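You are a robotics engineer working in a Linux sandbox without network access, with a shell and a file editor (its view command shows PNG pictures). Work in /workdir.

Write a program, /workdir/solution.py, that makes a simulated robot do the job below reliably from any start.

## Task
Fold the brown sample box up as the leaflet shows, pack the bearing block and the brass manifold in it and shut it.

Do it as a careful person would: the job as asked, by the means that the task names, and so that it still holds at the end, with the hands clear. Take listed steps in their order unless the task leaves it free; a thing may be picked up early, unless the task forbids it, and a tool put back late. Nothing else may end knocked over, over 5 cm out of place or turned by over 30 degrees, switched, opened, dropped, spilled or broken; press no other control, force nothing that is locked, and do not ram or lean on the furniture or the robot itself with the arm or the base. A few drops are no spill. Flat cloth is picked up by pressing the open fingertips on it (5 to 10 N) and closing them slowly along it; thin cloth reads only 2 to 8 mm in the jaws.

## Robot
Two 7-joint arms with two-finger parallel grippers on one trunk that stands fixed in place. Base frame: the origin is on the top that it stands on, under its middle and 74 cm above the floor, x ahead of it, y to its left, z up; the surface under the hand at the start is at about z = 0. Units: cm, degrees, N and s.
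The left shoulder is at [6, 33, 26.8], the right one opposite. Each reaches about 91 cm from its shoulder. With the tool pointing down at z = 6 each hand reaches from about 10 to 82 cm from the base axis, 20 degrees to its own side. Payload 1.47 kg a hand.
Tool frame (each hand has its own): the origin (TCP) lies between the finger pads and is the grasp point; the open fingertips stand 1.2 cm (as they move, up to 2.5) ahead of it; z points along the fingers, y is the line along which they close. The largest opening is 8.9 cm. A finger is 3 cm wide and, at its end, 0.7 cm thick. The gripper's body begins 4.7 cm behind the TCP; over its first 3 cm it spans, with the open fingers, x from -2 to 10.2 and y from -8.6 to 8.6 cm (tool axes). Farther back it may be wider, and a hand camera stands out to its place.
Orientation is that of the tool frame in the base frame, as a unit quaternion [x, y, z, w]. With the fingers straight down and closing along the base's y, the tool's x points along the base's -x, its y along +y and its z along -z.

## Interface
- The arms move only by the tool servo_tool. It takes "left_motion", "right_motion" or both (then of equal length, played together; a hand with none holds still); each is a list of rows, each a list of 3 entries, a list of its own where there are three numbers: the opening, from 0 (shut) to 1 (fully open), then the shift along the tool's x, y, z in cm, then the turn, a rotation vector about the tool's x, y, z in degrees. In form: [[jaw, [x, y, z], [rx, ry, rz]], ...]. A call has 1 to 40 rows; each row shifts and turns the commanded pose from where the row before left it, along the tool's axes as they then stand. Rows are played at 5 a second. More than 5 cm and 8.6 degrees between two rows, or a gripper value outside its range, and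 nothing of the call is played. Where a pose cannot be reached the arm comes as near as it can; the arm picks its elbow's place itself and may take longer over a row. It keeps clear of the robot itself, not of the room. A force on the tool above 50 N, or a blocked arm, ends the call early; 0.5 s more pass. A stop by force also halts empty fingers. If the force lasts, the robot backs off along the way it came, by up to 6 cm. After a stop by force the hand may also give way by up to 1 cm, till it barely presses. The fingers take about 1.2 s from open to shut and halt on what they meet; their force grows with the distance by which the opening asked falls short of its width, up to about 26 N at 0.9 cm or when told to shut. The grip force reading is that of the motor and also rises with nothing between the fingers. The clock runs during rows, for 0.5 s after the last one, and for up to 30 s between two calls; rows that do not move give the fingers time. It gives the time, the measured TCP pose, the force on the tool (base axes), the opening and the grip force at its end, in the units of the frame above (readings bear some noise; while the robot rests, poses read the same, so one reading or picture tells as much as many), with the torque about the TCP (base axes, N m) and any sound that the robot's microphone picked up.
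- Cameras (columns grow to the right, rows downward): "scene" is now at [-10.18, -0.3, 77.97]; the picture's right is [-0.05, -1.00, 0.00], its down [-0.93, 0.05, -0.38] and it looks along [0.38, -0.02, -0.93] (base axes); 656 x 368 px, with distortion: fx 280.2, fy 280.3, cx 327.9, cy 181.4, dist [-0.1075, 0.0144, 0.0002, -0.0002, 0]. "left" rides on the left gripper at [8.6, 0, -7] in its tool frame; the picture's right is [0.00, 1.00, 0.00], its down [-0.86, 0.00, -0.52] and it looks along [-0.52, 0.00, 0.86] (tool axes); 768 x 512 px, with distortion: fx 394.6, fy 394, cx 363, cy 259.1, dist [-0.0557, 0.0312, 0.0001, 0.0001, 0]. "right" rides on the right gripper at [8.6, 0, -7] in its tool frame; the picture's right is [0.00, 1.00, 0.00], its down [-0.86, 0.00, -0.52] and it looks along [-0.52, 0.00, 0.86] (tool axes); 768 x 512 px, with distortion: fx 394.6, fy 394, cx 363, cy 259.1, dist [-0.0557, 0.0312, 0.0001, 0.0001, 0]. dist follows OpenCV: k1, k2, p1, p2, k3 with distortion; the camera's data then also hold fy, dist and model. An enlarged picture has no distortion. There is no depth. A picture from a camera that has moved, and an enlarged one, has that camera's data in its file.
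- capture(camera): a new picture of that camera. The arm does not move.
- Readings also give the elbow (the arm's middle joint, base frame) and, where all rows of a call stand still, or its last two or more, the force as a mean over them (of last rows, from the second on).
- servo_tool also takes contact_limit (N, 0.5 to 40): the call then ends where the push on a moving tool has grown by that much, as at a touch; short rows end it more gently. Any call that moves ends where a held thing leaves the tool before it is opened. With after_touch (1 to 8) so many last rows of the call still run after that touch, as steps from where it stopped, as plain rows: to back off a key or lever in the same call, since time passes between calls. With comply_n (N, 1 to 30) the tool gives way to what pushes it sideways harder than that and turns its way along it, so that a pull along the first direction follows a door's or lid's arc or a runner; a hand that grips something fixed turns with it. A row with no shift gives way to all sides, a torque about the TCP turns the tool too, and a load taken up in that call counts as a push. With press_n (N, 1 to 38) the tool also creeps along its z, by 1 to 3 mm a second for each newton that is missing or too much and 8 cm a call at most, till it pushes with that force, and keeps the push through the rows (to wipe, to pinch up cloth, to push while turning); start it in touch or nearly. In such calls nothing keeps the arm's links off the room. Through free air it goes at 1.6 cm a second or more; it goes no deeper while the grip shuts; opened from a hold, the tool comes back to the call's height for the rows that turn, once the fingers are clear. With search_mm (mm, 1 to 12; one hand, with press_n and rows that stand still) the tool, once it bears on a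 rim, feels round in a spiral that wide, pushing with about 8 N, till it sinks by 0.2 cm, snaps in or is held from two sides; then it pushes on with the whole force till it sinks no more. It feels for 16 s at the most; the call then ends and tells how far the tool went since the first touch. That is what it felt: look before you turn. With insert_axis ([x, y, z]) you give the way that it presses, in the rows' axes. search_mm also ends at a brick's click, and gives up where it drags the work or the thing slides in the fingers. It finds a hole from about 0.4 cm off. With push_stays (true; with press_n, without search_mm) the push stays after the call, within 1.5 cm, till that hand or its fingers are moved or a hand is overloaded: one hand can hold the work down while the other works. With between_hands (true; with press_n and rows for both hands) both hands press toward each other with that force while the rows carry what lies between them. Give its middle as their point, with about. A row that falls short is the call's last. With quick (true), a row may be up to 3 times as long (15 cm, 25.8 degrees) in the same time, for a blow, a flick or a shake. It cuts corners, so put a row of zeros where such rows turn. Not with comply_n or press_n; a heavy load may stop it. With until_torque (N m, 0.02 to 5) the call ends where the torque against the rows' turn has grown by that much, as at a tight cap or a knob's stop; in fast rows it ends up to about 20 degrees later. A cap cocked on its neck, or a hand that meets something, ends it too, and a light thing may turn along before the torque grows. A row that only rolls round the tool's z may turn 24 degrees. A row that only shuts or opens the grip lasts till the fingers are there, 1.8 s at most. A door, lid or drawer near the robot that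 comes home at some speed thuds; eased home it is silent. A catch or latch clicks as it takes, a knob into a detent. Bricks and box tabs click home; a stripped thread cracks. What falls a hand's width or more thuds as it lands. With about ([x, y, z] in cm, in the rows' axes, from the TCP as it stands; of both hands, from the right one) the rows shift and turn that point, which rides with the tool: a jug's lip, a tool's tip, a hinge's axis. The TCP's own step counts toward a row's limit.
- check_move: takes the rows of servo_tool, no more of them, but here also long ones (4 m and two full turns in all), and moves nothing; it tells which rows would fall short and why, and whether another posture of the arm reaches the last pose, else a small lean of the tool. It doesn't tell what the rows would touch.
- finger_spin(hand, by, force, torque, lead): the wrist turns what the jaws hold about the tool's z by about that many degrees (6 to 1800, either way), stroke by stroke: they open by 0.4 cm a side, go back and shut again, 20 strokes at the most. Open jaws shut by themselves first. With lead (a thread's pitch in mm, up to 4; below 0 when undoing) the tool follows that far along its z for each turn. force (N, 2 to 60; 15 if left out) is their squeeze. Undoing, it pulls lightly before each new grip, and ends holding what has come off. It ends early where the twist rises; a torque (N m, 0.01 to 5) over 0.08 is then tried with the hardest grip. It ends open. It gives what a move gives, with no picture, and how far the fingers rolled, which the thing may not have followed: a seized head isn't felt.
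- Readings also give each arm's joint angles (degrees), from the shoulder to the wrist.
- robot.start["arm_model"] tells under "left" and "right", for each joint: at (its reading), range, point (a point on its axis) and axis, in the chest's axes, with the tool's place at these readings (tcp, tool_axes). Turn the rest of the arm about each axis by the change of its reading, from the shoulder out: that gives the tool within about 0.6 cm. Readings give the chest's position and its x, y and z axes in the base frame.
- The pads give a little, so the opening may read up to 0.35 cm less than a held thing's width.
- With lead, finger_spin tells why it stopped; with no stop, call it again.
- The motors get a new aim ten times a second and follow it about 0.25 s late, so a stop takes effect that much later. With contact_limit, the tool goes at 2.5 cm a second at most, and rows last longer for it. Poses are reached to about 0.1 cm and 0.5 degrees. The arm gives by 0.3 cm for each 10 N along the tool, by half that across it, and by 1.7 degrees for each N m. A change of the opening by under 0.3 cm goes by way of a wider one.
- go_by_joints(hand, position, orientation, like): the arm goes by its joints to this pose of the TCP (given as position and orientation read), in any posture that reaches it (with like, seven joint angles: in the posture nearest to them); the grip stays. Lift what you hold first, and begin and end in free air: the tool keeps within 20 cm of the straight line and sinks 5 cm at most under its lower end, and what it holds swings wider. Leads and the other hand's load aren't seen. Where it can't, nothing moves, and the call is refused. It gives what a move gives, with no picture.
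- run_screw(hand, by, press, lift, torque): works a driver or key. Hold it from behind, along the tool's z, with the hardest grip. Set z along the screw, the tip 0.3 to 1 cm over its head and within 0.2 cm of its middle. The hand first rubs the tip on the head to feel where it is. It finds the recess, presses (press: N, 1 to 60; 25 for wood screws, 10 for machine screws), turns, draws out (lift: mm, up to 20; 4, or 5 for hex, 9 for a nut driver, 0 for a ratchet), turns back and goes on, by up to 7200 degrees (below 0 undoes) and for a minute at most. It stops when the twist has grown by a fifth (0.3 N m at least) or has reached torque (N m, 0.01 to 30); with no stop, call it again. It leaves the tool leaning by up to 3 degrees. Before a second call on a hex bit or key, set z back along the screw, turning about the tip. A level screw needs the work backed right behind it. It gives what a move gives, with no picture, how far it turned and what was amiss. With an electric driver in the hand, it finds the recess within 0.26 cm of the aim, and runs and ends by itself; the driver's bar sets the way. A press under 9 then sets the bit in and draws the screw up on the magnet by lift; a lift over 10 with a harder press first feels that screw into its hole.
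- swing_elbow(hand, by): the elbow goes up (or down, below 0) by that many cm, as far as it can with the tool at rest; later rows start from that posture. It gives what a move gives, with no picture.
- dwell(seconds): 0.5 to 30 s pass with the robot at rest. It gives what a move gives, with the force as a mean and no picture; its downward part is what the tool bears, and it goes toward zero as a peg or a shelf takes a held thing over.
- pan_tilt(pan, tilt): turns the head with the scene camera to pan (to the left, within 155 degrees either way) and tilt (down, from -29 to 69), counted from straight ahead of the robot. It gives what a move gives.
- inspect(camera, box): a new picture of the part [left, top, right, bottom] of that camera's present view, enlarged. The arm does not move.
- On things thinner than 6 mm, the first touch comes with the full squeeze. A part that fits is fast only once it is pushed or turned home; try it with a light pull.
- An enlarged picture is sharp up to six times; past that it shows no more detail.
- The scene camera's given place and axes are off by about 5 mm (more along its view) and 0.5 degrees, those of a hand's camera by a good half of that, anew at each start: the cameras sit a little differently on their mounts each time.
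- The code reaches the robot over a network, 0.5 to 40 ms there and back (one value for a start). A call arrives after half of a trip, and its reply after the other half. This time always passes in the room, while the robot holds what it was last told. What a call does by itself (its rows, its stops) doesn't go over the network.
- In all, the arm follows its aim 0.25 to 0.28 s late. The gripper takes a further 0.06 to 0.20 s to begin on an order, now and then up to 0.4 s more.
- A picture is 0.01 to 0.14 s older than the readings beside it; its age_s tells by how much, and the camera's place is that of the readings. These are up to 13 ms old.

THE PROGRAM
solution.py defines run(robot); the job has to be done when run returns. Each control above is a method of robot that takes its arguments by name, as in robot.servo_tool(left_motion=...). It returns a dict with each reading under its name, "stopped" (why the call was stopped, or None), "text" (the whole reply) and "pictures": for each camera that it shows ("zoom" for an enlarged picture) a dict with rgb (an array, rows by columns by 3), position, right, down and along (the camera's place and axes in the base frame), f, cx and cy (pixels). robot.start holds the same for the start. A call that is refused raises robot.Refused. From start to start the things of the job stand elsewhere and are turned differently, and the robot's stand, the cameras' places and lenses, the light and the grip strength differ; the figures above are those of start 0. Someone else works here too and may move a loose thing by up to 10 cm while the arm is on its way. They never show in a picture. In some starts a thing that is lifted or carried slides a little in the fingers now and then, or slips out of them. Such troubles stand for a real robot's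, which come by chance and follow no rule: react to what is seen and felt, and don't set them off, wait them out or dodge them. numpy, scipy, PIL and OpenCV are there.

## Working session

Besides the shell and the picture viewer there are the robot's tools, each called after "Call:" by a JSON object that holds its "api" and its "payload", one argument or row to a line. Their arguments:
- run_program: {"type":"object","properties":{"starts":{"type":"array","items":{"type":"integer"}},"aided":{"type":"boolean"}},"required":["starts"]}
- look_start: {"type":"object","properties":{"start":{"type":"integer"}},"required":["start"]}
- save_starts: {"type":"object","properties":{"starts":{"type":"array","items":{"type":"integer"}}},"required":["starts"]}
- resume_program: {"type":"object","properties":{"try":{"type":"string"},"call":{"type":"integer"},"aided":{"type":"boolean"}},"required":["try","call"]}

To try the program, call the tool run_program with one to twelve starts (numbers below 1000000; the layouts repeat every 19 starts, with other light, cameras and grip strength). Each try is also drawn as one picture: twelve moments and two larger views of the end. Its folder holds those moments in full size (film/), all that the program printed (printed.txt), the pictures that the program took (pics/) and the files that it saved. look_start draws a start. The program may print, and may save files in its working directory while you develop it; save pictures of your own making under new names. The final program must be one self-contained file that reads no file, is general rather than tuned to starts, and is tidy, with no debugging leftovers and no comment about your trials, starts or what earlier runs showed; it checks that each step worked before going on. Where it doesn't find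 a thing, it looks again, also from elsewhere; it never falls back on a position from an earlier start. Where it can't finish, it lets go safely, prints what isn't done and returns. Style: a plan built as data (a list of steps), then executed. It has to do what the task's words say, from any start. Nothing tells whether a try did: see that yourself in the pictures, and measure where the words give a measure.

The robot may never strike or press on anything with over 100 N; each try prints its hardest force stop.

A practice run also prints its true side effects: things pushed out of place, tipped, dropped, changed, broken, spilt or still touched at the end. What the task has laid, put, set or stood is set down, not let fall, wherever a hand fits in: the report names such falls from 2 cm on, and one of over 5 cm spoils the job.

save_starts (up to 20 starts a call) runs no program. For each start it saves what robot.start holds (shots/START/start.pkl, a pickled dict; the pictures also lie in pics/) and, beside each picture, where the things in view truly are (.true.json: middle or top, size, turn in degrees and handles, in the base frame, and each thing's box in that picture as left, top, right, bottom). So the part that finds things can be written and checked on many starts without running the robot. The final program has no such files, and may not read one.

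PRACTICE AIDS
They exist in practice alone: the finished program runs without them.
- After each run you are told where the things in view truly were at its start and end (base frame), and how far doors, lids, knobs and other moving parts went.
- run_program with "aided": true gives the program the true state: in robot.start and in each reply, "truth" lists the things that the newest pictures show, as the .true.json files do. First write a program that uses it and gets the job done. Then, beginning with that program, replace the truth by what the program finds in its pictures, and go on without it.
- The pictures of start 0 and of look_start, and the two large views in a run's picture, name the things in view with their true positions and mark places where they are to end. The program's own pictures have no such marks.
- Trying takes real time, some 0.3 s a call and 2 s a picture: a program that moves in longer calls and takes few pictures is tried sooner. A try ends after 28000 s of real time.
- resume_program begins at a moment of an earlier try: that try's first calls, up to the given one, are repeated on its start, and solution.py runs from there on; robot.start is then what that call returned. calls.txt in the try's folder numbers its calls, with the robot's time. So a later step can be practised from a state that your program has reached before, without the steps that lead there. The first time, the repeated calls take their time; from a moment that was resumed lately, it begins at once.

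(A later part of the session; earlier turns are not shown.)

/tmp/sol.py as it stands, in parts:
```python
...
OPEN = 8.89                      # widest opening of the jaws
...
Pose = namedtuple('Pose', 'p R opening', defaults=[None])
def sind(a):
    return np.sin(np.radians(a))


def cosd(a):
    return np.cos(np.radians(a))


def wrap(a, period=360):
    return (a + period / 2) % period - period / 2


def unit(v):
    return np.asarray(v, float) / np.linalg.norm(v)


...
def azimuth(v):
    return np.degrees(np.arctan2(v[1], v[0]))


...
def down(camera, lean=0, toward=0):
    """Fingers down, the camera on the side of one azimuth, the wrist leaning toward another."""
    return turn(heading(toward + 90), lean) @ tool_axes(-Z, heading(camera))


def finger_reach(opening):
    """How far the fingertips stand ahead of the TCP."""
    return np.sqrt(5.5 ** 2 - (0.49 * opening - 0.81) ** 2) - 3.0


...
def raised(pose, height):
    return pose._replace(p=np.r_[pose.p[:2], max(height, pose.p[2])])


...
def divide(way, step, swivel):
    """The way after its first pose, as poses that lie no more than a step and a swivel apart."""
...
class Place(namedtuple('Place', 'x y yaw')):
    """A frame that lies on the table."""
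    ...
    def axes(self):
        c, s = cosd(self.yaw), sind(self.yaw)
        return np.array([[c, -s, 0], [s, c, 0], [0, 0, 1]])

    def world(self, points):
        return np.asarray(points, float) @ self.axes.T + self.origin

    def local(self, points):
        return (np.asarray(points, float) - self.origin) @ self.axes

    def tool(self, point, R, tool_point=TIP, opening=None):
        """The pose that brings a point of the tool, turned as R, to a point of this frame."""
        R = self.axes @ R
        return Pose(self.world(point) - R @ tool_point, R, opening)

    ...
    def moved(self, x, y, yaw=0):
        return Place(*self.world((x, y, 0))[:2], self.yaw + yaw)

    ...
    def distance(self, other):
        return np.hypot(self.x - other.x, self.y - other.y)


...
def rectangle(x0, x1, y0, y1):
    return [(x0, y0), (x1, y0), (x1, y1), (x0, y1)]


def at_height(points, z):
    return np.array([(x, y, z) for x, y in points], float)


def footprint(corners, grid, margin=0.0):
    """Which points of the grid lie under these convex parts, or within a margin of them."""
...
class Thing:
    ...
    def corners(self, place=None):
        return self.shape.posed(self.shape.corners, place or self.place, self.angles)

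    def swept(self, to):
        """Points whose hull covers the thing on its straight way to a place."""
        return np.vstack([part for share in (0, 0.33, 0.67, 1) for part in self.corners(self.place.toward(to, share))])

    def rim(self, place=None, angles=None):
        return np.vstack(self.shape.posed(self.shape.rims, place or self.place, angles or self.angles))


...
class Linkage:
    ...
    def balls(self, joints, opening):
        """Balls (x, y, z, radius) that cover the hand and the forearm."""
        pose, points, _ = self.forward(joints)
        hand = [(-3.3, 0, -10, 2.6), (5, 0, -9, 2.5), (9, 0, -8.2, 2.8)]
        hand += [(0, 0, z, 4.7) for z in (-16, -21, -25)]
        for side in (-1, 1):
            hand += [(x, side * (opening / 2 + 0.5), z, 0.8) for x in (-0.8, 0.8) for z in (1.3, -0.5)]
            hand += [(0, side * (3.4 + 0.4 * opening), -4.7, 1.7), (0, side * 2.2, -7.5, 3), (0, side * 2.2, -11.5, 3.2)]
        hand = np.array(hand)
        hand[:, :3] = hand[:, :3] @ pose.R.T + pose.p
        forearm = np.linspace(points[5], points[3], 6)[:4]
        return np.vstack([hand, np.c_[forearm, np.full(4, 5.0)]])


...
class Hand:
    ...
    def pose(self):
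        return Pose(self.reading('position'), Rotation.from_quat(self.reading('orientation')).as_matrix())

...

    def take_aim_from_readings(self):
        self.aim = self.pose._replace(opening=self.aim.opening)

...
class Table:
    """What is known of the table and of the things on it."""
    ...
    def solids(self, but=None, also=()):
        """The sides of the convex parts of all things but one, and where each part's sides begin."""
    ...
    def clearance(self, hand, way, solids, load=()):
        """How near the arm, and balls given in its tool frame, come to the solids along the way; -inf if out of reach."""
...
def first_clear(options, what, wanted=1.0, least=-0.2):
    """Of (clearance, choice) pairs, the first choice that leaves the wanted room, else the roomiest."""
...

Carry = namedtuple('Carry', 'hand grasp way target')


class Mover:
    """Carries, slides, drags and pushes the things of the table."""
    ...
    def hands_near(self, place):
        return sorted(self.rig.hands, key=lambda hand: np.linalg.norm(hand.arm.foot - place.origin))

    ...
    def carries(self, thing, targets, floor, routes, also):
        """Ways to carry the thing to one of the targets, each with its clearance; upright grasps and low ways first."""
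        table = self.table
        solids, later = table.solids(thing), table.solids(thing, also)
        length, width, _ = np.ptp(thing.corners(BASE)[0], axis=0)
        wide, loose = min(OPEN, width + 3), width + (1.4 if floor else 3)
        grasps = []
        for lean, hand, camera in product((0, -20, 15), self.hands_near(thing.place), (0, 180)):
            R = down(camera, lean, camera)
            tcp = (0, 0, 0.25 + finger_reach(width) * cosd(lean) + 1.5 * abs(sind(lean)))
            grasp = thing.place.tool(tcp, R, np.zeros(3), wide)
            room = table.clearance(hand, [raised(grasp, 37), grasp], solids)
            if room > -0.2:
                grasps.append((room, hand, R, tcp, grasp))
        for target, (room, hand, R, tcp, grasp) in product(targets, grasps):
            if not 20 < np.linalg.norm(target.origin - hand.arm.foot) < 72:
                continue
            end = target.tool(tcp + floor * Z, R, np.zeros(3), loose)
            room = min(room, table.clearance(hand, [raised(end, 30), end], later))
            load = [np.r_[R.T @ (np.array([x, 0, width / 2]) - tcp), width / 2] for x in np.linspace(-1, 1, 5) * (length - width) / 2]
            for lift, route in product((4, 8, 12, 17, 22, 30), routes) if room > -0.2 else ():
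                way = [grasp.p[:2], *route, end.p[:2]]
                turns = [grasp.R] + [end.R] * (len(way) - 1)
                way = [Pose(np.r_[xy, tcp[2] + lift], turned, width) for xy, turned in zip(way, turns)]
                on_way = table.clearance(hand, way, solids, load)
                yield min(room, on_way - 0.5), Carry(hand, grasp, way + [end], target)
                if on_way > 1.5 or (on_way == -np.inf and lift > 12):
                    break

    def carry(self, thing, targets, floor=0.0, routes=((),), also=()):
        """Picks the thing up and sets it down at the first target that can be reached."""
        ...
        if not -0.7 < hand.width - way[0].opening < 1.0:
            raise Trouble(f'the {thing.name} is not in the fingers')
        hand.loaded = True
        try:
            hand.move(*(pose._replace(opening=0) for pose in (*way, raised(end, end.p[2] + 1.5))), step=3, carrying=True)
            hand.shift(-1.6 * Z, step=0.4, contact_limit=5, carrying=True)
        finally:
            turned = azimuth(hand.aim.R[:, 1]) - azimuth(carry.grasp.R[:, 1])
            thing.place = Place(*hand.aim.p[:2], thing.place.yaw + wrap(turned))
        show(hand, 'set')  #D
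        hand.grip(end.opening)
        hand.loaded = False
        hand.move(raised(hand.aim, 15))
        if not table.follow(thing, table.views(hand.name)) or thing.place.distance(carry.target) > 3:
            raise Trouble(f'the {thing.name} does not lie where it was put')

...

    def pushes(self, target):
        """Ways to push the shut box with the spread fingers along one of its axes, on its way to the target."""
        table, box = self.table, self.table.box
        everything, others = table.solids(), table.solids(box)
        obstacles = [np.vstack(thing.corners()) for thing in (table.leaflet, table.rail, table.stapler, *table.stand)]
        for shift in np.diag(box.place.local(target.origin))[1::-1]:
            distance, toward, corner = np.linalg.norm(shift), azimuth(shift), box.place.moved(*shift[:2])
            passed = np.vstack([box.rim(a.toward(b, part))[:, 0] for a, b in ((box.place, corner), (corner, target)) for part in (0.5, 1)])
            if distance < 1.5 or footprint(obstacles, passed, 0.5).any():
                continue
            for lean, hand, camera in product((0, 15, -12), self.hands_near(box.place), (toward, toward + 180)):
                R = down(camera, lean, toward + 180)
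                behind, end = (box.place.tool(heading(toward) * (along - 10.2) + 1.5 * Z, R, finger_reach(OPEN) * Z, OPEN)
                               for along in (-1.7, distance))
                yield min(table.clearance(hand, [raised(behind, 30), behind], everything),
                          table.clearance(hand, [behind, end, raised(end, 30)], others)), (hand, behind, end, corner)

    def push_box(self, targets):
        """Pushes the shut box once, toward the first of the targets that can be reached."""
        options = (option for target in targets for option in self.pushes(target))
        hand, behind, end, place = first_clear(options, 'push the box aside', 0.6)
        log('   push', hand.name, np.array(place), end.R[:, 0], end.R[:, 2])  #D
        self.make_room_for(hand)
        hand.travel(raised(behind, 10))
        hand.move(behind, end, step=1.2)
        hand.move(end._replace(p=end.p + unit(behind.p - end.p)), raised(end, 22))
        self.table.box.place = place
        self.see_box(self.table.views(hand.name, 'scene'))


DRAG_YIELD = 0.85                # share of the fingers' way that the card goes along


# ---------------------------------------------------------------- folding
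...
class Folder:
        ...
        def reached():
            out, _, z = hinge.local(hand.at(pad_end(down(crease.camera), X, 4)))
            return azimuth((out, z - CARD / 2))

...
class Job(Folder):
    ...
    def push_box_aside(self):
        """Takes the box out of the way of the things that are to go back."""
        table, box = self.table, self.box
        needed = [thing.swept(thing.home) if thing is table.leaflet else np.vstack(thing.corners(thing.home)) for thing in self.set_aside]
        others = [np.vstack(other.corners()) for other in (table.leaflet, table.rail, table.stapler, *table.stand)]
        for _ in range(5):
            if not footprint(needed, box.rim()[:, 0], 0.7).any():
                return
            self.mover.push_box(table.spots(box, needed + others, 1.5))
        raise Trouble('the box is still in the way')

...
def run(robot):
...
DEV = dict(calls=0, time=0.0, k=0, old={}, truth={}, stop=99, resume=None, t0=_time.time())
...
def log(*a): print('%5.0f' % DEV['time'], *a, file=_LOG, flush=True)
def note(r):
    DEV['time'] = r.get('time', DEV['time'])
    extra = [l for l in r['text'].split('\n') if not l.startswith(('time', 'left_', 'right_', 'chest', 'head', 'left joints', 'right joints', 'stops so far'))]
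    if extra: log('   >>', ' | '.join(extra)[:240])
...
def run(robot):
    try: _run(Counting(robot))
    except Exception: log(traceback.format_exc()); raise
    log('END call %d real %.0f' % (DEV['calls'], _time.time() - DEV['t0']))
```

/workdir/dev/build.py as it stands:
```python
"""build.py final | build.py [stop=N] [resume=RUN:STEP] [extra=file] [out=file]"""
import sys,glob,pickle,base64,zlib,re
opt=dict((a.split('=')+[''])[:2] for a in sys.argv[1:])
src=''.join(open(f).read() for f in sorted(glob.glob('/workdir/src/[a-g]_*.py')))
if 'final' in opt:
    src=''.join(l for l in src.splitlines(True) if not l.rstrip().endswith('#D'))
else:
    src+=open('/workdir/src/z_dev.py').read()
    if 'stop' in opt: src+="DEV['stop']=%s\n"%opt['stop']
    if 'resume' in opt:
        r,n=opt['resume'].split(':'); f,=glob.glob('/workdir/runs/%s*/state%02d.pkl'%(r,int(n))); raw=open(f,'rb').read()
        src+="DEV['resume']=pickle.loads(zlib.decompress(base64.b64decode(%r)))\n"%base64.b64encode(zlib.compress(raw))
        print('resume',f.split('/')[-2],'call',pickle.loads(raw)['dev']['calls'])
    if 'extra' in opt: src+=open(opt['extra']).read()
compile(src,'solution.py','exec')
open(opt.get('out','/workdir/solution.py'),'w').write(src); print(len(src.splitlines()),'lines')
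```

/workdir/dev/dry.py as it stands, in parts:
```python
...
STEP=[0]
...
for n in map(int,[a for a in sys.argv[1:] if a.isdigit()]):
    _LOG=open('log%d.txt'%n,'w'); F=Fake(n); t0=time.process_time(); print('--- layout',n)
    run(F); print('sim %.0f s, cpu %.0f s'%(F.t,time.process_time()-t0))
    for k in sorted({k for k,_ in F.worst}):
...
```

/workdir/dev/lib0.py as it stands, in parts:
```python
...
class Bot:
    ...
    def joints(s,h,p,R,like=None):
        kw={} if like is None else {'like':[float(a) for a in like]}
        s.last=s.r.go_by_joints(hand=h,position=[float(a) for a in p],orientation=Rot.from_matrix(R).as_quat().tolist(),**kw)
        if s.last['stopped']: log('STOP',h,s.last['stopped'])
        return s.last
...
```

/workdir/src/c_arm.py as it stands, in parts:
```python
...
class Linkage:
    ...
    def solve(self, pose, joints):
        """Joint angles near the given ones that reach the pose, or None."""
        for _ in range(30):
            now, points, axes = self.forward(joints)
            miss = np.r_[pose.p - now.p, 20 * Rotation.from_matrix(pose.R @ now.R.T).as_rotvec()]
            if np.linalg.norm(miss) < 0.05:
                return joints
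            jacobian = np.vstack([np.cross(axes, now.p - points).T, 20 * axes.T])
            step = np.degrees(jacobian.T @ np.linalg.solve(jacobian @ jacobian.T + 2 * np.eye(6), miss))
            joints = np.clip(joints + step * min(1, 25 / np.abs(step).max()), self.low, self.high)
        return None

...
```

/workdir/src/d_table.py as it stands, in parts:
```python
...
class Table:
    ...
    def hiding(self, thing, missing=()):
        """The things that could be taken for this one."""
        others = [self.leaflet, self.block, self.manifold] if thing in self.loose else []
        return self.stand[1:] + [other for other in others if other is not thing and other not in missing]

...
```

```bash
cd /workdir; head -8 /tmp/dry/log10.txt; head -8 /tmp/dry/log8.txt; python - <<'E'
import cv2,numpy as np
a=[cv2.imread('runs/055_start8/p%02d.png'%k) for k in (2,4)]+[cv2.imread('runs/055_start10/p%02d.png'%k) for k in (3,5)]
cv2.imwrite('v/a.png',cv2.resize(np.vstack([np.hstack(a[:2]),np.hstack(a[2:])]),None,fx=0.75,fy=0.75,interpolation=cv2.INTER_AREA))
E
```

```text
  964 == 0 look over the table cpu 179
    1    >> 
    1    >> 
    2    >> 
    4    >> 
    4    elbow r tip [ 39.69 -23.84  37.55] err [0. 0. 0.] F [ 0  0 30] w 0.0 [  20  -23   -4  111   -1   92 -163]
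    4    >> 
    4    by joints right [  20.  -23.   -4.  111.   -1.   92. -163.] [-28. -62.  -4. 134.  12.  81. -30.]
  623 == 0 look over the table cpu 153
    1    >> 
    1    >> 
    7    >> 
    7    >> 
    7    by joints right [  46.  -13.   -8.  103.   -2.   91. -141.] [-28. -62.  -4. 134.  12.  81. -30.]
   10    >> 
   11    >> 
```

View /workdir/v/a.png

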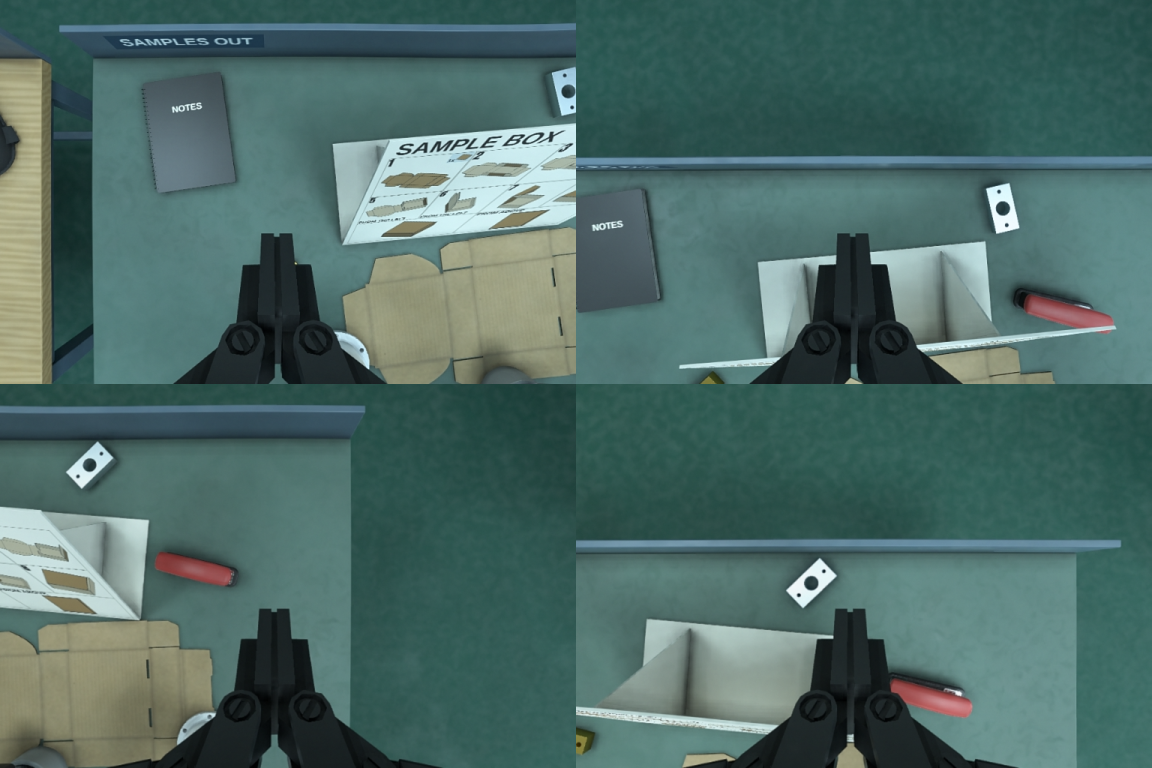

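```bash
cd /workdir; python - <<'E'
s=open('src/e_moves.py').read()
a=s.index("    def pushes(self, target):"); b=s.index("        log('   push', hand.name")
new='''    def pushes(self, start, end):
        """Ways to push the shut box with the spread fingers from one place to another along one of its axes."""
        table, box, shift = self.table, self.table.box, start.local(end.origin)
        everything, others, toward = table.solids(box, box.corners(start)), table.solids(box), azimuth(shift)
        for lean, hand, camera in product((0, 15, -12), self.hands_near(start), (toward, toward + 180)):
            R = down(camera, lean, toward + 180)
            behind, pushed = (place.tool(2.2 * Z - gap * unit(shift), R, finger_reach(OPEN) * Z, OPEN)
                              for place, gap in ((start, 12), (end, 10.2)))
            yield min(table.clearance(hand, [raised(behind, 30), behind], everything),
                      table.clearance(hand, [behind, pushed, raised(pushed, 30)], others)), (hand, behind, pushed, end)

    def push_routes(self, targets):
        """The first pushes of routes that take the box to one of the targets in one or two legs."""
        table, box = self.table, self.table.box
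        obstacles = [np.vstack(thing.corners()) for thing in (table.leaflet, table.rail, table.stapler, *table.stand)]
        for target, axis in product(targets, (Y, X)):
            corner = box.place.moved(*(box.place.local(target.origin) * axis)[:2])
            legs = [(a, b) for a, b in ((box.place, corner), (corner, target)) if a.distance(b) > 1.5]
            passed = [box.rim(a.toward(b, part))[:, 0] for a, b in legs for part in (0.3, 0.6, 1)]
            if legs and not footprint(obstacles, np.vstack(passed), 0.5).any():
                best = [max(self.pushes(*leg), key=lambda option: min(option[0], 1)) for leg in legs]
                yield min(room for room, _ in best), best[0][1]

    def push_box(self, targets):
        """Pushes the shut box once, toward the first of the targets that can be reached."""
        hand, behind, end, place = first_clear(self.push_routes(targets), 'push the box aside', 0.4)
'''
s=s[:a]+new+s[b:]
s=s.replace('''                way = [grasp.p[:2], *route, end.p[:2]]
                turns = [grasp.R] + [end.R] * (len(way) - 1)
                way = [Pose(np.r_[xy, tcp[2] + lift], turned, width) for xy, turned in zip(way, turns)]
''','''                height = tcp[2] + lift
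                way = [Pose(np.r_[grasp.p[:2], height], grasp.R, width)]
                way += divide(way + [Pose(np.r_[xy, height], end.R) for xy in (*route, end.p[:2])], 8, 45)
                way[1:-1] = map(hand.kept_off, way[1:-1])
''')
open('src/e_moves.py','w').write(s)
s=open('src/c_arm.py').read()
s=s.replace("(0, side * (3.4 + 0.4 * opening), -4.7, 1.7)","(0, side * (3.4 + 0.4 * opening), -5.4, 1.7)")
s=s.replace('''    def take_aim_from_readings(self):''','''    def kept_off(self, pose):
        """The pose, moved outward where the wrist would be too near the arm's own foot."""
        outward = (pose.p - 24.7 * pose.R[:, 2] - self.arm.foot) * (1, 1, 0)
        return pose._replace(p=pose.p + max(0, 26 - np.linalg.norm(outward)) * unit(outward))

    def take_aim_from_readings(self):''')
open('src/c_arm.py','w').write(s)
s=open('dev/dry.py').read()
s=s.replace("    run(F); print(","    import contextlib; o=io.StringIO()\n    with contextlib.redirect_stdout(o): run(F)\n    print(o.getvalue()[:90].split('\\n')[0]); print(")
open('dev/dry.py','w').write(s)
s=open('src/z_dev.py').read()
s=s.replace("if not l.startswith(('time'","if l and not l.startswith(('time'")
open('src/z_dev.py','w').write(s)
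E
cat > /tmp/x.py <<'E'
_cl=Table.clearance
def cl(t,hand,way,solids,load=()):
    r=_cl(t,hand,way,solids,load)
    if STEP[0]==1 and CNT[0]<16: CNT[0]+=1; print(hand.name,way[-1].p,way[-1].R[:,0],way[-1].R[:,2],len(way),'%.2f'%r,file=sys.stderr)
    return r
CNT=[0]; Table.clearance=cl
E
python dev/build.py out=/tmp/sol.py extra=/tmp/x.py; python dev/dry.py 10 | head -2
```

```text
1695 lines
--- layout 10
Trying to move the leaflet away: found no way to carry the bearing block.right [ 59.48 -10.43   2.58] [ 0.69 -0.72  0.  ] [ 0.  0. -1.] 2 -1.50
right [ 59.48 -10.43   2.58] [-0.69  0.72  0.  ] [ 0.  0. -1.] 2 -1.51
left [ 59.48 -10.43   2.58] [ 0.69 -0.72  0.  ] [ 0.  0. -1.] 2 -inf
left [ 59.48 -10.43   2.58] [-0.69  0.72  0.  ] [ 0.  0. -1.] 2 -inf
right [ 59.48 -10.43   2.96] [ 0.65 -0.68  0.34] [ 0.24 -0.25 -0.94] 2 -2.61
right [ 59.48 -10.43   2.96] [-0.65  0.68  0.34] [-0.24  0.25 -0.94] 2 -1.67
left [ 59.48 -10.43   2.96] [ 0.65 -0.68  0.34] [ 0.24 -0.25 -0.94] 2 -3.55
left [ 59.48 -10.43   2.96] [-0.65  0.68  0.34] [-0.24  0.25 -0.94] 2 -inf
right [ 59.48 -10.43   2.89] [ 0.67 -0.7  -0.26] [-0.18  0.19 -0.97] 2 -1.97
right [ 59.48 -10.43   2.89] [-0.67  0.7  -0.26] [ 0.18 -0.19 -0.97] 2 -2.01
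left [ 59.48 -10.43   2.89] [ 0.67 -0.7  -0.26] [-0.18  0.19 -0.97] 2 -inf
left [ 59.48 -10.43   2.89] [-0.67  0.7  -0.26] [ 0.18 -0.19 -0.97] 2 -2.17
right [ 59.48 -10.43   2.58] [ 0.69 -0.72  0.  ] [ 0.  0. -1.] 2 -1.50
right [ 59.48 -10.43   2.58] [-0.69  0.72  0.  ] [ 0.  0. -1.] 2 -1.51
left [ 59.48 -10.43   2.58] [ 0.69 -0.72  0.  ] [ 0.  0. -1.] 2 -inf
left [ 59.48 -10.43   2.58] [-0.69  0.72  0.  ] [ 0.  0. -1.] 2 -inf
```

```bash
cd /workdir; python - <<'E'
s=open('src/e_moves.py').read()
s=s.replace('''        wide, loose = min(OPEN, width + 3), width + (1.4 if floor else 3)
        grasps = []
        for lean, hand, camera in product((0, -20, 15), self.hands_near(thing.place), (0, 180)):
            R = down(camera, lean, camera)
            tcp = (0, 0, 0.25 + finger_reach(width) * cosd(lean) + 1.5 * abs(sind(lean)))
            grasp = thing.place.tool(tcp, R, np.zeros(3), wide)
''','''        loose, grasps = width + (1.4 if floor else 2.5), []
        for (along, lean), hand, camera in product(GRASPS, self.hands_near(thing.place), (0, 180)):
            R = down(camera, lean, camera)
            tcp = np.array([along, 0, 0.25 + finger_reach(width) * cosd(lean) + 1.5 * abs(sind(lean))])
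            grasp = thing.place.tool(tcp, R, np.zeros(3), width + (1.8 if along else 3))
''')
s=s.replace('''Carry = namedtuple('Carry', 'hand grasp way target')
''','''Carry = namedtuple('Carry', 'hand grasp way target')
GRASPS = [(0, 0), (0, -20), (0, 15), (-2.4, 0), (2.4, 0)]    # how far from a thing's middle, and the tool's lean
DRAG_YIELD = 0.85                                           # share of the fingers' way that dragged card goes along
''')
s=s[:s.index("\n\nDRAG_YIELD = 0.85                # share")]+"\n\n"
s=s.replace('''            thing.place = Place(*hand.aim.p[:2], thing.place.yaw + wrap(turned))
''','''            held_at = thing.place.local(carry.grasp.p)
            thing.place = Place(*hand.aim.p[:2], thing.place.yaw + wrap(turned)).moved(*-held_at[:2])
''')
open('src/e_moves.py','w').write(s)
s=open('dev/dry.py').read()
s=s.replace("    _LOG=open('log%d.txt'%n,'w');","    _LOG=open('log%d.txt'%n,'w'); DEV['time']=0;")
open('dev/dry.py','w').write(s)
E
cat > dev/dryall.sh <<'E'
cd /workdir; python dev/build.py out=/tmp/sol.py; python dev/dry.py ${1:-1 0 2 5 9 7} > /tmp/d1.txt 2>&1 & python dev/dry.py ${2:-6 10 11 14 16} > /tmp/d6.txt 2>&1; wait; cat /tmp/d1.txt /tmp/d6.txt | grep -vE "^   +([3-9]|1[0-9]|22) |UNREACHED|unreached|^   0 |^The box" | sed -E 's/ [lr]-q[347] -?[0-9.]+//g' | grep -vE "^ +[0-9]+ [a-z ]+$" | tr '\n' ' ' | sed 's/--- /\n/g' | tr -s ' '; echo
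E
sh dev/dryall.sh; grep -E "push (l|r)|TROUBLE|tight.*(push|slide|stapler|drag)" /tmp/dry/log*.txt | cut -c10-100 | head -40
```

```text
1688 lines

layout 1 sim 803 s, cpu 22 s 21 pack the manifold l-bearing block 0.8 23 push the box aside r-leaflet 0.9 
layout 0 sim 774 s, cpu 41 s 20 pack the bearing block r-stapler 0.7 21 pack the manifold l-bearing block 0.8 24 put back what was moved r-bearing block 0.7 
layout 2 sim 739 s, cpu 21 s 20 pack the bearing block r-stapler 1.1 21 pack the manifold l-bearing block 0.8 
layout 5 sim 747 s, cpu 18 s 21 pack the manifold l-bearing block 0.8 
layout 9 sim 738 s, cpu 21 s 20 pack the bearing block r-stapler 0.7 21 pack the manifold l-bearing block 0.8 
layout 7 Trying to put back what was moved: found no way to carry the stapler. sim 762 s, cpu 56 s 21 pack the manifold l-bearing block 0.8 l-post -0.5 23 push the box aside r-post -1.4 24 put back what was moved r-post 0.9 
layout 6 Trying to push the box aside: the left arm does not reach [ 20. -28. 10.]. sim 744 s, cpu 80 s 2 clear the work area l-manifold 1.1 21 pack the manifold l-stapler 0.8 l-bearing block 0.8 
layout 10 Trying to move the leaflet away: found no way to carry the bearing block. sim 19 s, cpu 3 s 
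layout 11 sim 821 s, cpu 40 s 21 pack the manifold l-bearing block 0.8 23 push the box aside l-foot 0.8 
layout 14 Trying to push the box aside: the left arm does not reach [ 20. -28. 10.]. sim 742 s, cpu 55 s 1 move the leaflet away r-rail 0.4 21 pack the manifold l-bearing block 0.8 
layout 16 Trying to put back what was moved: found no way to carry the stapler. sim 800 s, cpu 23 s 20 pack the bearing block r-stapler 0.9 21 pack the manifold l-bearing block 0.8 
log0.txt:  725    tight -0.06 to push the box aside
log0.txt:  725    push right [ 20. -16.   0.] [ 1. -0.  0.] [ 0.  0. -1.]
log0.txt:  738    tight 0.59 to carry the stapler
log0.txt:  745    tight 0.59 to carry the stapler
log1.txt:  761    tight -0.06 to push the box aside
log1.txt:  761    push right [ 10. -16.  -0.] [-0.97  0.    0.26] [-0.26  0.   -0.97]
log10.txt:   19 TROUBLE found no way to carry the bearing block
log10.txt:   19 TROUBLE found no way to carry the bearing block
log10.txt:   19 TROUBLE found no way to carry the bearing block
log11.txt:  768    tight -0.06 to push the box aside
log11.txt:  768    push right [ 20. -16.  -0.] [-0.98  0.   -0.21] [ 0.21 -0.   -0.98]
log11.txt:  782    tight 0.36 to push the box aside
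log11.txt:  782    push left [20. 12. -0.] [-0.   -0.98  0.21] [-0.   -0.21 -0.98]
log14.txt:  725    tight -0.06 to push the box aside
log14.txt:  725    push right [ 20. -16.  -0.] [ 1. -0.  0.] [ 0.  0. -1.]
log14.txt:  740    tight 0.04 to push the box aside
log14.txt:  740    push left [20. 16. -0.] [0. 1. 0.] [ 0.  0. -1.]
log14.txt:  742 TROUBLE the left arm does not reach [ 20. -28.  10.]
log14.txt:  742    tight 0.04 to push the box aside
log14.txt:  742    push left [20. 16. -0.] [0. 1. 0.] [ 0.  0. -1.]
log14.txt:  742 TROUBLE the left arm does not reach [ 20. -28.  10.]
log14.txt:  742    tight 0.04 to push the box aside
log14.txt:  742    push left [20. 16. -0.] [0. 1. 0.] [ 0.  0. -1.]
log14.txt:  742 TROUBLE the left arm does not reach [ 20. -28.  10.]
log16.txt:  786    tight -0.06 to push the box aside
log16.txt:  786    push right [ 20. -16.  -0.] [ 1. -0.  0.] [ 0.  0. -1.]
log16.txt:  799 TROUBLE found no way to carry the stapler
log16.txt:  800 TROUBLE found no way to carry the stapler
log16.txt:  800 TROUBLE found no way to carry the stapler
log2.txt:  702    push right [ 24. -16.  -0.] [-1.  0.  0.] [ 0.  0. -1.]
log5.txt:  708    tight 0.61 to carry the stapler
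log5.txt:  718    tight 0.61 to carry the stapler
log6.txt:  728    tight -0.06 to push the box aside
log6.txt:  728    push right [ 20. -16.   0.] [ 1. -0.  0.] [ 0.  0. -1.]
log6.txt:  741    tight 0.04 to push the box aside
log6.txt:  741    push left [20. 12.  0.] [-0.  1.  0.] [ 0.  0. -1.]
log6.txt:  744 TROUBLE the left arm does not reach [ 20. -28.  10.]
log6.txt:  744    tight 0.04 to push the box aside
log6.txt:  744    push left [20. 12.  0.] [-0.  1.  0.] [ 0.  0. -1.]
log6.txt:  744 TROUBLE the left arm does not reach [ 20. -28.  10.]
```

```bash
cd /workdir; python - <<'E'
s=open('src/g_job.py').read()
s=s.replace('''        needed = [thing.swept(thing.home) if thing is table.leaflet else np.vstack(thing.corners(thing.home)) for thing in self.set_aside]
''','''        table.block.place = table.manifold.place = None
        with_fingers = at_height(rectangle(-8.5, 8.5, -4.5, 4.5), 0)
        needed = [thing.swept(thing.home) if thing is table.leaflet else thing.home.world(with_fingers) for thing in self.set_aside]
''')
open('src/g_job.py','w').write(s)
s=open('src/d_table.py').read()
s=s.replace("if other is not thing and other not in missing]","if other.place and other not in (thing, *missing)]")
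open('src/d_table.py','w').write(s)
s=open('src/e_moves.py').read()
s=s.replace("[raised(behind, 30), behind], everything)","[raised(behind, 37), behind], everything)")
open('src/e_moves.py','w').write(s)
E
sed -i 's/CNT\[0\]<16: CNT\[0\]+=1;/CNT[0]<22 and hand.name=="right": CNT[0]+=1;/' /tmp/x.py
python dev/build.py out=/tmp/sol.py extra=/tmp/x.py; python dev/dry.py 10 2>&1 | sed -n 6,22p;  sh dev/dryall.sh "0 7 1" "6 14 16 11"; grep -E "push (l|r)|TROUBLE|tight.*(push|slide|stapler|drag)" /tmp/dry/log{0,7,1,6,14,16,11}.txt | cut -c10-100 | head -30
```

```text
1696 lines
right [ 59.48 -10.43   2.89] [-0.67  0.7  -0.26] [ 0.18 -0.19 -0.97] 2 -2.01
right [57.82 -8.69  2.58] [ 0.69 -0.72  0.  ] [ 0.  0. -1.] 2 -2.61
right [57.82 -8.69  2.58] [-0.69  0.72  0.  ] [ 0.  0. -1.] 2 -2.58
right [ 61.14 -12.16   2.58] [ 0.69 -0.72  0.  ] [ 0.  0. -1.] 2 -1.72
right [ 61.14 -12.16   2.58] [-0.69  0.72  0.  ] [ 0.  0. -1.] 2 -1.72
right [ 59.48 -10.43   2.58] [ 0.69 -0.72  0.  ] [ 0.  0. -1.] 2 -1.50
right [ 59.48 -10.43   2.58] [-0.69  0.72  0.  ] [ 0.  0. -1.] 2 -1.51
right [ 59.48 -10.43   2.96] [ 0.65 -0.68  0.34] [ 0.24 -0.25 -0.94] 2 -2.61
right [ 59.48 -10.43   2.96] [-0.65  0.68  0.34] [-0.24  0.25 -0.94] 2 -1.67
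right [ 59.48 -10.43   2.89] [ 0.67 -0.7  -0.26] [-0.18  0.19 -0.97] 2 -1.97
right [ 59.48 -10.43   2.89] [-0.67  0.7  -0.26] [ 0.18 -0.19 -0.97] 2 -2.01
right [57.82 -8.69  2.58] [ 0.69 -0.72  0.  ] [ 0.  0. -1.] 2 -2.61
right [57.82 -8.69  2.58] [-0.69  0.72  0.  ] [ 0.  0. -1.] 2 -2.58
right [ 61.14 -12.16   2.58] [ 0.69 -0.72  0.  ] [ 0.  0. -1.] 2 -1.72
right [ 61.14 -12.16   2.58] [-0.69  0.72  0.  ] [ 0.  0. -1.] 2 -1.72
right [ 59.48 -10.43   2.58] [ 0.69 -0.72  0.  ] [ 0.  0. -1.] 2 -1.50
right [ 59.48 -10.43   2.58] [-0.69  0.72  0.  ] [ 0.  0. -1.] 2 -1.51
1690 lines

layout 0 sim 775 s, cpu 26 s 20 pack the bearing block r-stapler 0.7 21 pack the manifold l-bearing block 0.8 
layout 7 Trying to put back what was moved: found no way to carry the stapler. sim 769 s, cpu 35 s 21 pack the manifold l-bearing block 0.8 l-post -0.5 23 push the box aside r-post -0.5 
layout 1 sim 797 s, cpu 19 s 21 pack the manifold l-bearing block 0.8 
layout 6 sim 803 s, cpu 37 s 2 clear the work area l-manifold 1.1 21 pack the manifold l-stapler 0.8 l-bearing block 0.8 
layout 14 sim 765 s, cpu 25 s 1 move the leaflet away r-rail 0.4 21 pack the manifold l-bearing block 0.8 
layout 16 sim 837 s, cpu 14 s 20 pack the bearing block r-stapler 0.9 21 pack the manifold l-bearing block 0.8 
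layout 11 sim 807 s, cpu 22 s 21 pack the manifold l-bearing block 0.8 
log0.txt:  725    push right [ 18. -16.   0.] [-1.  0.  0.] [ 0.  0. -1.]
log7.txt:  726    push right [26.  4.  0.] [ 0.   -0.98  0.21] [ 0.   -0.21 -0.98]
log7.txt:  740    push left [18.  4.  0.] [-1. -0.  0.] [ 0.  0. -1.]
log7.txt:  757    push left [18. 10.  0.] [0. 1. 0.] [ 0.  0. -1.]
log7.txt:  768 TROUBLE found no way to carry the stapler
log7.txt:  769 TROUBLE found no way to carry the stapler
log7.txt:  769 TROUBLE found no way to carry the stapler
log1.txt:  761    push left [ 10. -16.  -0.] [-1.  0.  0.] [ 0.  0. -1.]
log6.txt:  728    push right [ 26. -14.   0.] [ 0.   -0.98  0.21] [-0.   -0.21 -0.98]
log6.txt:  739    push right [  0. -14.   0.] [-0.97 -0.    0.26] [-0.26 -0.   -0.97]
log14.txt:  725    push right [ 14. -16.  -0.] [-1. -0.  0.] [ 0.  0. -1.]
log16.txt:  786    push right [ 16. -16.  -0.] [-1.  0.  0.] [ 0.  0. -1.]
log11.txt:  768    push right [ 18. -16.  -0.] [-1.  0.  0.] [ 0.  0. -1.]
```

```bash
cd /workdir; python - <<'E'
s=open('src/e_moves.py').read()
s=s.replace("""GRASPS = [(0, 0), (0, -20), (0, 15), (-2.4, 0), (2.4, 0)]    # how far from a thing's middle, and the tool's lean
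DRAG_YIELD = 0.85                                           # share""","""DRAG_YIELD = 0.85                # share""")
s=s.replace("for (along, lean), hand, camera in product(GRASPS, self.hands_near(thing.place), (0, 180)):","for along, lean, hand, camera in product((0, -2.4, 2.4), (0, -20, 15), self.hands_near(thing.place), (0, 180)):")
open('src/e_moves.py','w').write(s)
E
python dev/build.py out=/tmp/sol.py extra=/tmp/x.py; python dev/dry.py 10 2>&1 | sed -n 7,19p; grep -E "carry|slide" /tmp/dry/log{10,7}.txt | cut -c10-; grep -E "<.*stapler" /tmp/dry/log{6,7}.txt
```

```text
1695 lines
right [57.82 -8.69  2.58] [ 0.69 -0.72  0.  ] [ 0.  0. -1.] 2 -2.61
right [57.82 -8.69  2.58] [-0.69  0.72  0.  ] [ 0.  0. -1.] 2 -2.58
right [57.82 -8.69  2.96] [ 0.65 -0.68  0.34] [ 0.24 -0.25 -0.94] 2 -3.98
right [57.82 -8.69  2.96] [-0.65  0.68  0.34] [-0.24  0.25 -0.94] 2 0.04
right [57.82 -8.69  2.89] [ 0.67 -0.7  -0.26] [-0.18  0.19 -0.97] 2 -2.32
right [57.82 -8.69  2.89] [-0.67  0.7  -0.26] [ 0.18 -0.19 -0.97] 2 -3.40
right [ 61.14 -12.16   2.58] [ 0.69 -0.72  0.  ] [ 0.  0. -1.] 2 -1.72
right [ 61.14 -12.16   2.58] [-0.69  0.72  0.  ] [ 0.  0. -1.] 2 -1.72
right [ 61.14 -12.16   2.96] [ 0.65 -0.68  0.34] [ 0.24 -0.25 -0.94] 2 -2.40
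right [ 61.14 -12.16   2.96] [-0.65  0.68  0.34] [-0.24  0.25 -0.94] 2 -inf
right [ 61.14 -12.16   2.89] [ 0.67 -0.7  -0.26] [-0.18  0.19 -0.97] 2 -1.45
right [ 61.14 -12.16   2.89] [-0.67  0.7  -0.26] [ 0.18 -0.19 -0.97] 2 -2.91
right [ 56.34 -26.27   2.96] [-0.65  0.68  0.34] [-0.24  0.25 -0.94] 2 -0.94
log10.txt:   19    tight 0.04 to carry the bearing block
log10.txt:   32    tight 0.04 to carry the bearing block
log10.txt:   32    carry bearing block right [ 58.   -34.   -46.29] lift 7 4 z [-0.24  0.25 -0.94]
log10.txt:   41    slide left [-2.   20.   13.14] [-0.17 -0.94 -0.3 ] [-0.47  0.34 -0.81] [55.17  0.69  0.16]
log10.txt:   69    carry stapler right [ 40.   -34.    29.85] lift 7 2 z [ 0.  0. -1.]
log10.txt:   84    carry manifold left [30.   42.   73.51] lift 7 2 z [ 0.  0. -1.]
log10.txt:  632    tight 0.66 to carry the bearing block
log10.txt:  639    tight 0.66 to carry the bearing block
log10.txt:  639    carry bearing block right [ 29.1 -16.   90. ] lift 11 6 z [ 0.    0.34 -0.94]
log10.txt:  650    tight 0.78 to carry the manifold
log10.txt:  662    tight 0.78 to carry the manifold
log10.txt:  662    carry manifold left [ 22.5 -16.   90. ] lift 15 13 z [-0.   -0.34 -0.94]
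log10.txt:  757    carry stapler right [ 39.22 -30.72  74.85] lift 7 2 z [ 0.  0. -1.]
log10.txt:  765    slide left [-2.   20.   13.14] [-0.17 -0.94 -0.3 ] [-0.47  0.34 -0.81] [41.01  0.65 -4.3 ]
log7.txt:   15    slide right [ -2.   -20.    13.14] [-0.35  0.71 -0.61] [-0.35 -0.71 -0.61] [ 65.93   9.15 -45.23]
log7.txt:   49    carry stapler left [34.   54.   32.91] lift 7 10 z [-0.22 -0.14 -0.97]
log7.txt:   70    carry bearing block left [62.   38.   68.85] lift 7 10 z [ 0.  0. -1.]
log7.txt:  620    tight 0.66 to carry the bearing block
log7.txt:  628    tight 0.66 to carry the bearing block
log7.txt:  628    carry bearing block left [ 29.1 -16.  -90. ] lift 15 9 z [ 0.   -0.34 -0.94]
log7.txt:  641    tight 0.77 to carry the manifold
log7.txt:  646    tight 0.77 to carry the manifold
log7.txt:  646    carry manifold left [ 22.5 -16.  -90. ] lift 15 14 z [ 0.   -0.34 -0.94]
log7.txt:  768 TROUBLE found no way to carry the stapler
log7.txt:  769 TROUBLE found no way to carry the stapler
log7.txt:  769 TROUBLE found no way to carry the stapler
/tmp/dry/log6.txt:   16   <0> stapler (20.0 -13.4 32.3)   
/tmp/dry/log7.txt:   15   <0> stapler (20.4 -14.7 32.9)   
```

```bash
cd /workdir; cat > /tmp/x.py <<'E'
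_cl=Table.clearance
def cl(t,hand,way,solids,load=()):
    r=_cl(t,hand,way,solids,load)
    if STEP[0]==24 and CNT[0]<50 and hand.name=="left": 
        CNT[0]+=1
        if CNT[0]>18 or CNT[0]<7: print(hand.name,way[-1].p,way[-1].R[:,0],way[-1].R[:,2],len(way),'%.2f'%r,file=sys.stderr)
    return r
CNT=[0]; Table.clearance=cl
E
python dev/build.py out=/tmp/sol.py extra=/tmp/x.py; python dev/dry.py 7 2>&1 | head -24
```

```text
1697 lines
left [34.   54.    2.68] [0.84 0.54 0.  ] [ 0.  0. -1.] 2 11.09
left [34.   54.    2.68] [-0.84 -0.54  0.  ] [ 0.  0. -1.] 2 -inf
left [34.   54.    3.05] [0.79 0.51 0.34] [ 0.29  0.19 -0.94] 2 5.14
left [34.   54.    3.05] [-0.79 -0.51  0.34] [-0.29 -0.19 -0.94] 2 -inf
left [34.   54.    2.99] [ 0.81  0.52 -0.26] [-0.22 -0.14 -0.97] 2 14.16
left [34.   54.    2.99] [-0.81 -0.52 -0.26] [ 0.22  0.14 -0.97] 2 6.53
left [ 20.4  -14.74   2.68] [0.84 0.54 0.  ] [ 0.  0. -1.] 2 2.41
left [ 20.4  -14.74   6.68] [0.84 0.54 0.  ] [ 0.  0. -1.] 10 -inf
left [ 20.4  -14.74  10.68] [0.84 0.54 0.  ] [ 0.  0. -1.] 10 -inf
left [ 20.4  -14.74  14.68] [0.84 0.54 0.  ] [ 0.  0. -1.] 10 -inf
left [ 20.4  -14.74  19.68] [0.84 0.54 0.  ] [ 0.  0. -1.] 10 -inf
left [ 20.4  -14.74   3.05] [0.79 0.51 0.34] [ 0.29  0.19 -0.94] 2 -0.49
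left [ 20.4  -14.74   2.99] [ 0.81  0.52 -0.26] [-0.22 -0.14 -0.97] 2 4.22
left [ 20.4  -14.74   6.99] [ 0.81  0.52 -0.26] [-0.22 -0.14 -0.97] 10 -1.85
left [ 20.4  -14.74  10.99] [ 0.81  0.52 -0.26] [-0.22 -0.14 -0.97] 10 -inf
left [ 20.4  -14.74  14.99] [ 0.81  0.52 -0.26] [-0.22 -0.14 -0.97] 10 -inf
left [ 20.4  -14.74  19.99] [ 0.81  0.52 -0.26] [-0.22 -0.14 -0.97] 10 -inf
left [ 20.4  -14.74   2.99] [-0.81 -0.52 -0.26] [ 0.22  0.14 -0.97] 2 0.30
left [ 20.4  -14.74   6.99] [-0.81 -0.52 -0.26] [ 0.22  0.14 -0.97] 10 -inf
left [ 20.4  -14.74  10.99] [-0.81 -0.52 -0.26] [ 0.22  0.14 -0.97] 10 -inf
left [ 20.4  -14.74  14.99] [-0.81 -0.52 -0.26] [ 0.22  0.14 -0.97] 10 -inf
left [ 20.4  -14.74  19.99] [-0.81 -0.52 -0.26] [ 0.22  0.14 -0.97] 10 -inf
left [ 18.38 -16.05   2.68] [0.84 0.54 0.  ] [ 0.  0. -1.] 2 1.52
left [ 18.38 -16.05   6.68] [0.84 0.54 0.  ] [ 0.  0. -1.] 10 -inf
```

```bash
cd /workdir; python - <<'E'
s=open('src/c_arm.py').read()
s=s.replace('''            step = np.degrees(jacobian.T @ np.linalg.solve(jacobian @ jacobian.T + 2 * np.eye(6), miss))
''','''            elbow_up = np.eye(7)[2] * np.radians(np.clip(-joints[2], -10, 10)) * (count < 3)
            step = np.degrees(elbow_up + jacobian.T @ np.linalg.solve(jacobian @ jacobian.T + 2 * np.eye(6), miss - jacobian @ elbow_up))
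''').replace("        for _ in range(30):\n            now,","        for count in range(30):\n            now,")
open('src/c_arm.py','w').write(s)
E
sh dev/dryall.sh; grep -E "push (l|r)|TROUBLE|tight.*(push|slide|stapler|drag)" /tmp/dry/log{0,1,2,5,6,7,9,10,11,14,16}.txt | cut -c10-100 | head -30; grep -A25 "layout 1$" /tmp/d1.txt | cut -c1-150
```

```text
1690 lines

layout 1 sim 774 s, cpu 33 s 21 pack the manifold l-bearing block 0.8 
layout 0 sim 743 s, cpu 49 s 21 pack the manifold l-bearing block 0.8 
layout 2 sim 707 s, cpu 44 s 20 pack the bearing block r-stapler 1.1 21 pack the manifold l-bearing block 0.8 
layout 5 sim 743 s, cpu 43 s 21 pack the manifold l-bearing block 0.8 23 push the box aside hands 1.1 
layout 9 sim 736 s, cpu 50 s 21 pack the manifold l-bearing block 0.8 23 push the box aside hands 1.1 
layout 7 sim 778 s, cpu 59 s 21 pack the manifold l-bearing block 0.8 
layout 6 sim 771 s, cpu 66 s 2 clear the work area l-manifold 1.1 21 pack the manifold l-stapler 0.8 l-bearing block 0.8 
layout 10 sim 753 s, cpu 43 s 1 move the leaflet away r-rail 0.0 21 pack the manifold l-bearing block 0.8 
layout 11 sim 782 s, cpu 46 s 21 pack the manifold l-bearing block 0.8 
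layout 14 sim 732 s, cpu 51 s 1 move the leaflet away r-leaflet 1.0 r-rail 1.0 r-stapler 1.0 20 pack the bearing block r-stapler 1.1 21 pack the manifold l-bearing block 0.8 
layout 16 sim 807 s, cpu 33 s 20 pack the bearing block r-stapler 1.0 21 pack the manifold l-bearing block 0.8 
log0.txt:  693    push right [ 18. -16.   0.] [-1.  0.  0.] [ 0.  0. -1.]
log1.txt:  738    push left [ 10. -16.  -0.] [-1.  0.  0.] [ 0.  0. -1.]
log2.txt:  669    push right [ 24. -16.  -0.] [-1.  0.  0.] [ 0.  0. -1.]
log5.txt:  674    push right [ 24. -16.   0.] [-1.  0.  0.] [ 0.  0. -1.]
log5.txt:  688    push left [ 24. -12.   0.] [-0.   -0.98  0.21] [-0.   -0.21 -0.98]
log6.txt:  698    push right [ 26. -14.   0.] [ 0.   -0.98  0.21] [-0.   -0.21 -0.98]
log6.txt:  709    push right [  0. -14.   0.] [-0.97 -0.    0.26] [-0.26 -0.   -0.97]
log7.txt:  696    push right [26.  4.  0.] [ 0.   -0.98  0.21] [ 0.   -0.21 -0.98]
log7.txt:  710    push left [18.  4.  0.] [-1. -0.  0.] [ 0.  0. -1.]
log7.txt:  724    push left [18. 10.  0.] [0. 1. 0.] [ 0.  0. -1.]
log9.txt:  668    push right [ 24. -16.   0.] [-1.  0.  0.] [ 0.  0. -1.]
log9.txt:  682    push left [ 24. -12.   0.] [-0.   -0.98  0.21] [-0.   -0.21 -0.98]
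log10.txt:  701    push right [ 18. -16.   0.] [-1.  0.  0.] [ 0.  0. -1.]
log11.txt:  743    push right [ 18. -16.  -0.] [-1.  0.  0.] [ 0.  0. -1.]
log14.txt:  692    push right [ 14. -16.  -0.] [-1. -0.  0.] [ 0.  0. -1.]
log16.txt:  756    push right [ 16. -16.  -0.] [-1.  0.  0.] [ 0.  0. -1.]
--- layout 1
The box is folded, packed and shut.
sim 774 s, cpu 33 s
   2 clear the work area l-q4 0.7
   3 lay the blank out l-q4 1.0 l-q3 -2.4 r-q4 1.0 r-q3 -0.0
   4 fold up the near side wall l-post -0.9 l-q7 0.3
   5 fold up the far side wall hands 0.9 l-leaflet 0.2 l-q4 0.8
   6 fold in the far back ear l-leaflet 1.0
   7 fold in the far front ear r-leaflet 0.9
   9 fold in the near front ear l-q4 0.9 r-q4 0.6
   10 fold in the near back ear l-post 0.1
   11 straighten the near side wall l-q7 1.0
   12 fold up the front wall r-q4 0.6
   15 fold the back wall l-q4 1.0
   16 fold the far wing hands -0.2 l-leaflet 0.3
   17 fold the near wing l-q7 0.3 hands 0.3
   18 fold the flap l-q4 1.2 hands -0.4
   21 pack the manifold l-bearing block 0.8 l-q7 0.7
   22 shut the box r-q4 0.6 hands 1.1 l-q7 0.9
   UNREACHED (4, 'left', [14.0, -3.0, 15.0], [70.0, -22.0, 7.0, 151.0, -3.0, 50.0, 168.0])
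   UNREACHED (4, 'left', [14.0, -3.0, 10.0], [61.0, -14.0, 20.0, 146.0, -1.0, 46.0, 171.0])
   UNREACHED (4, 'left', [14.0, -3.0, 6.0], [61.0, -14.0, 20.0, 146.0, -1.0, 46.0, 171.0])
   unreached in steps [4, 9, 17, 22]
--- layout 0
The box is folded, packed and shut.
sim 743 s, cpu 49 s
```

```bash
cd /workdir; python dev/build.py
```

```text
1690 lines
```

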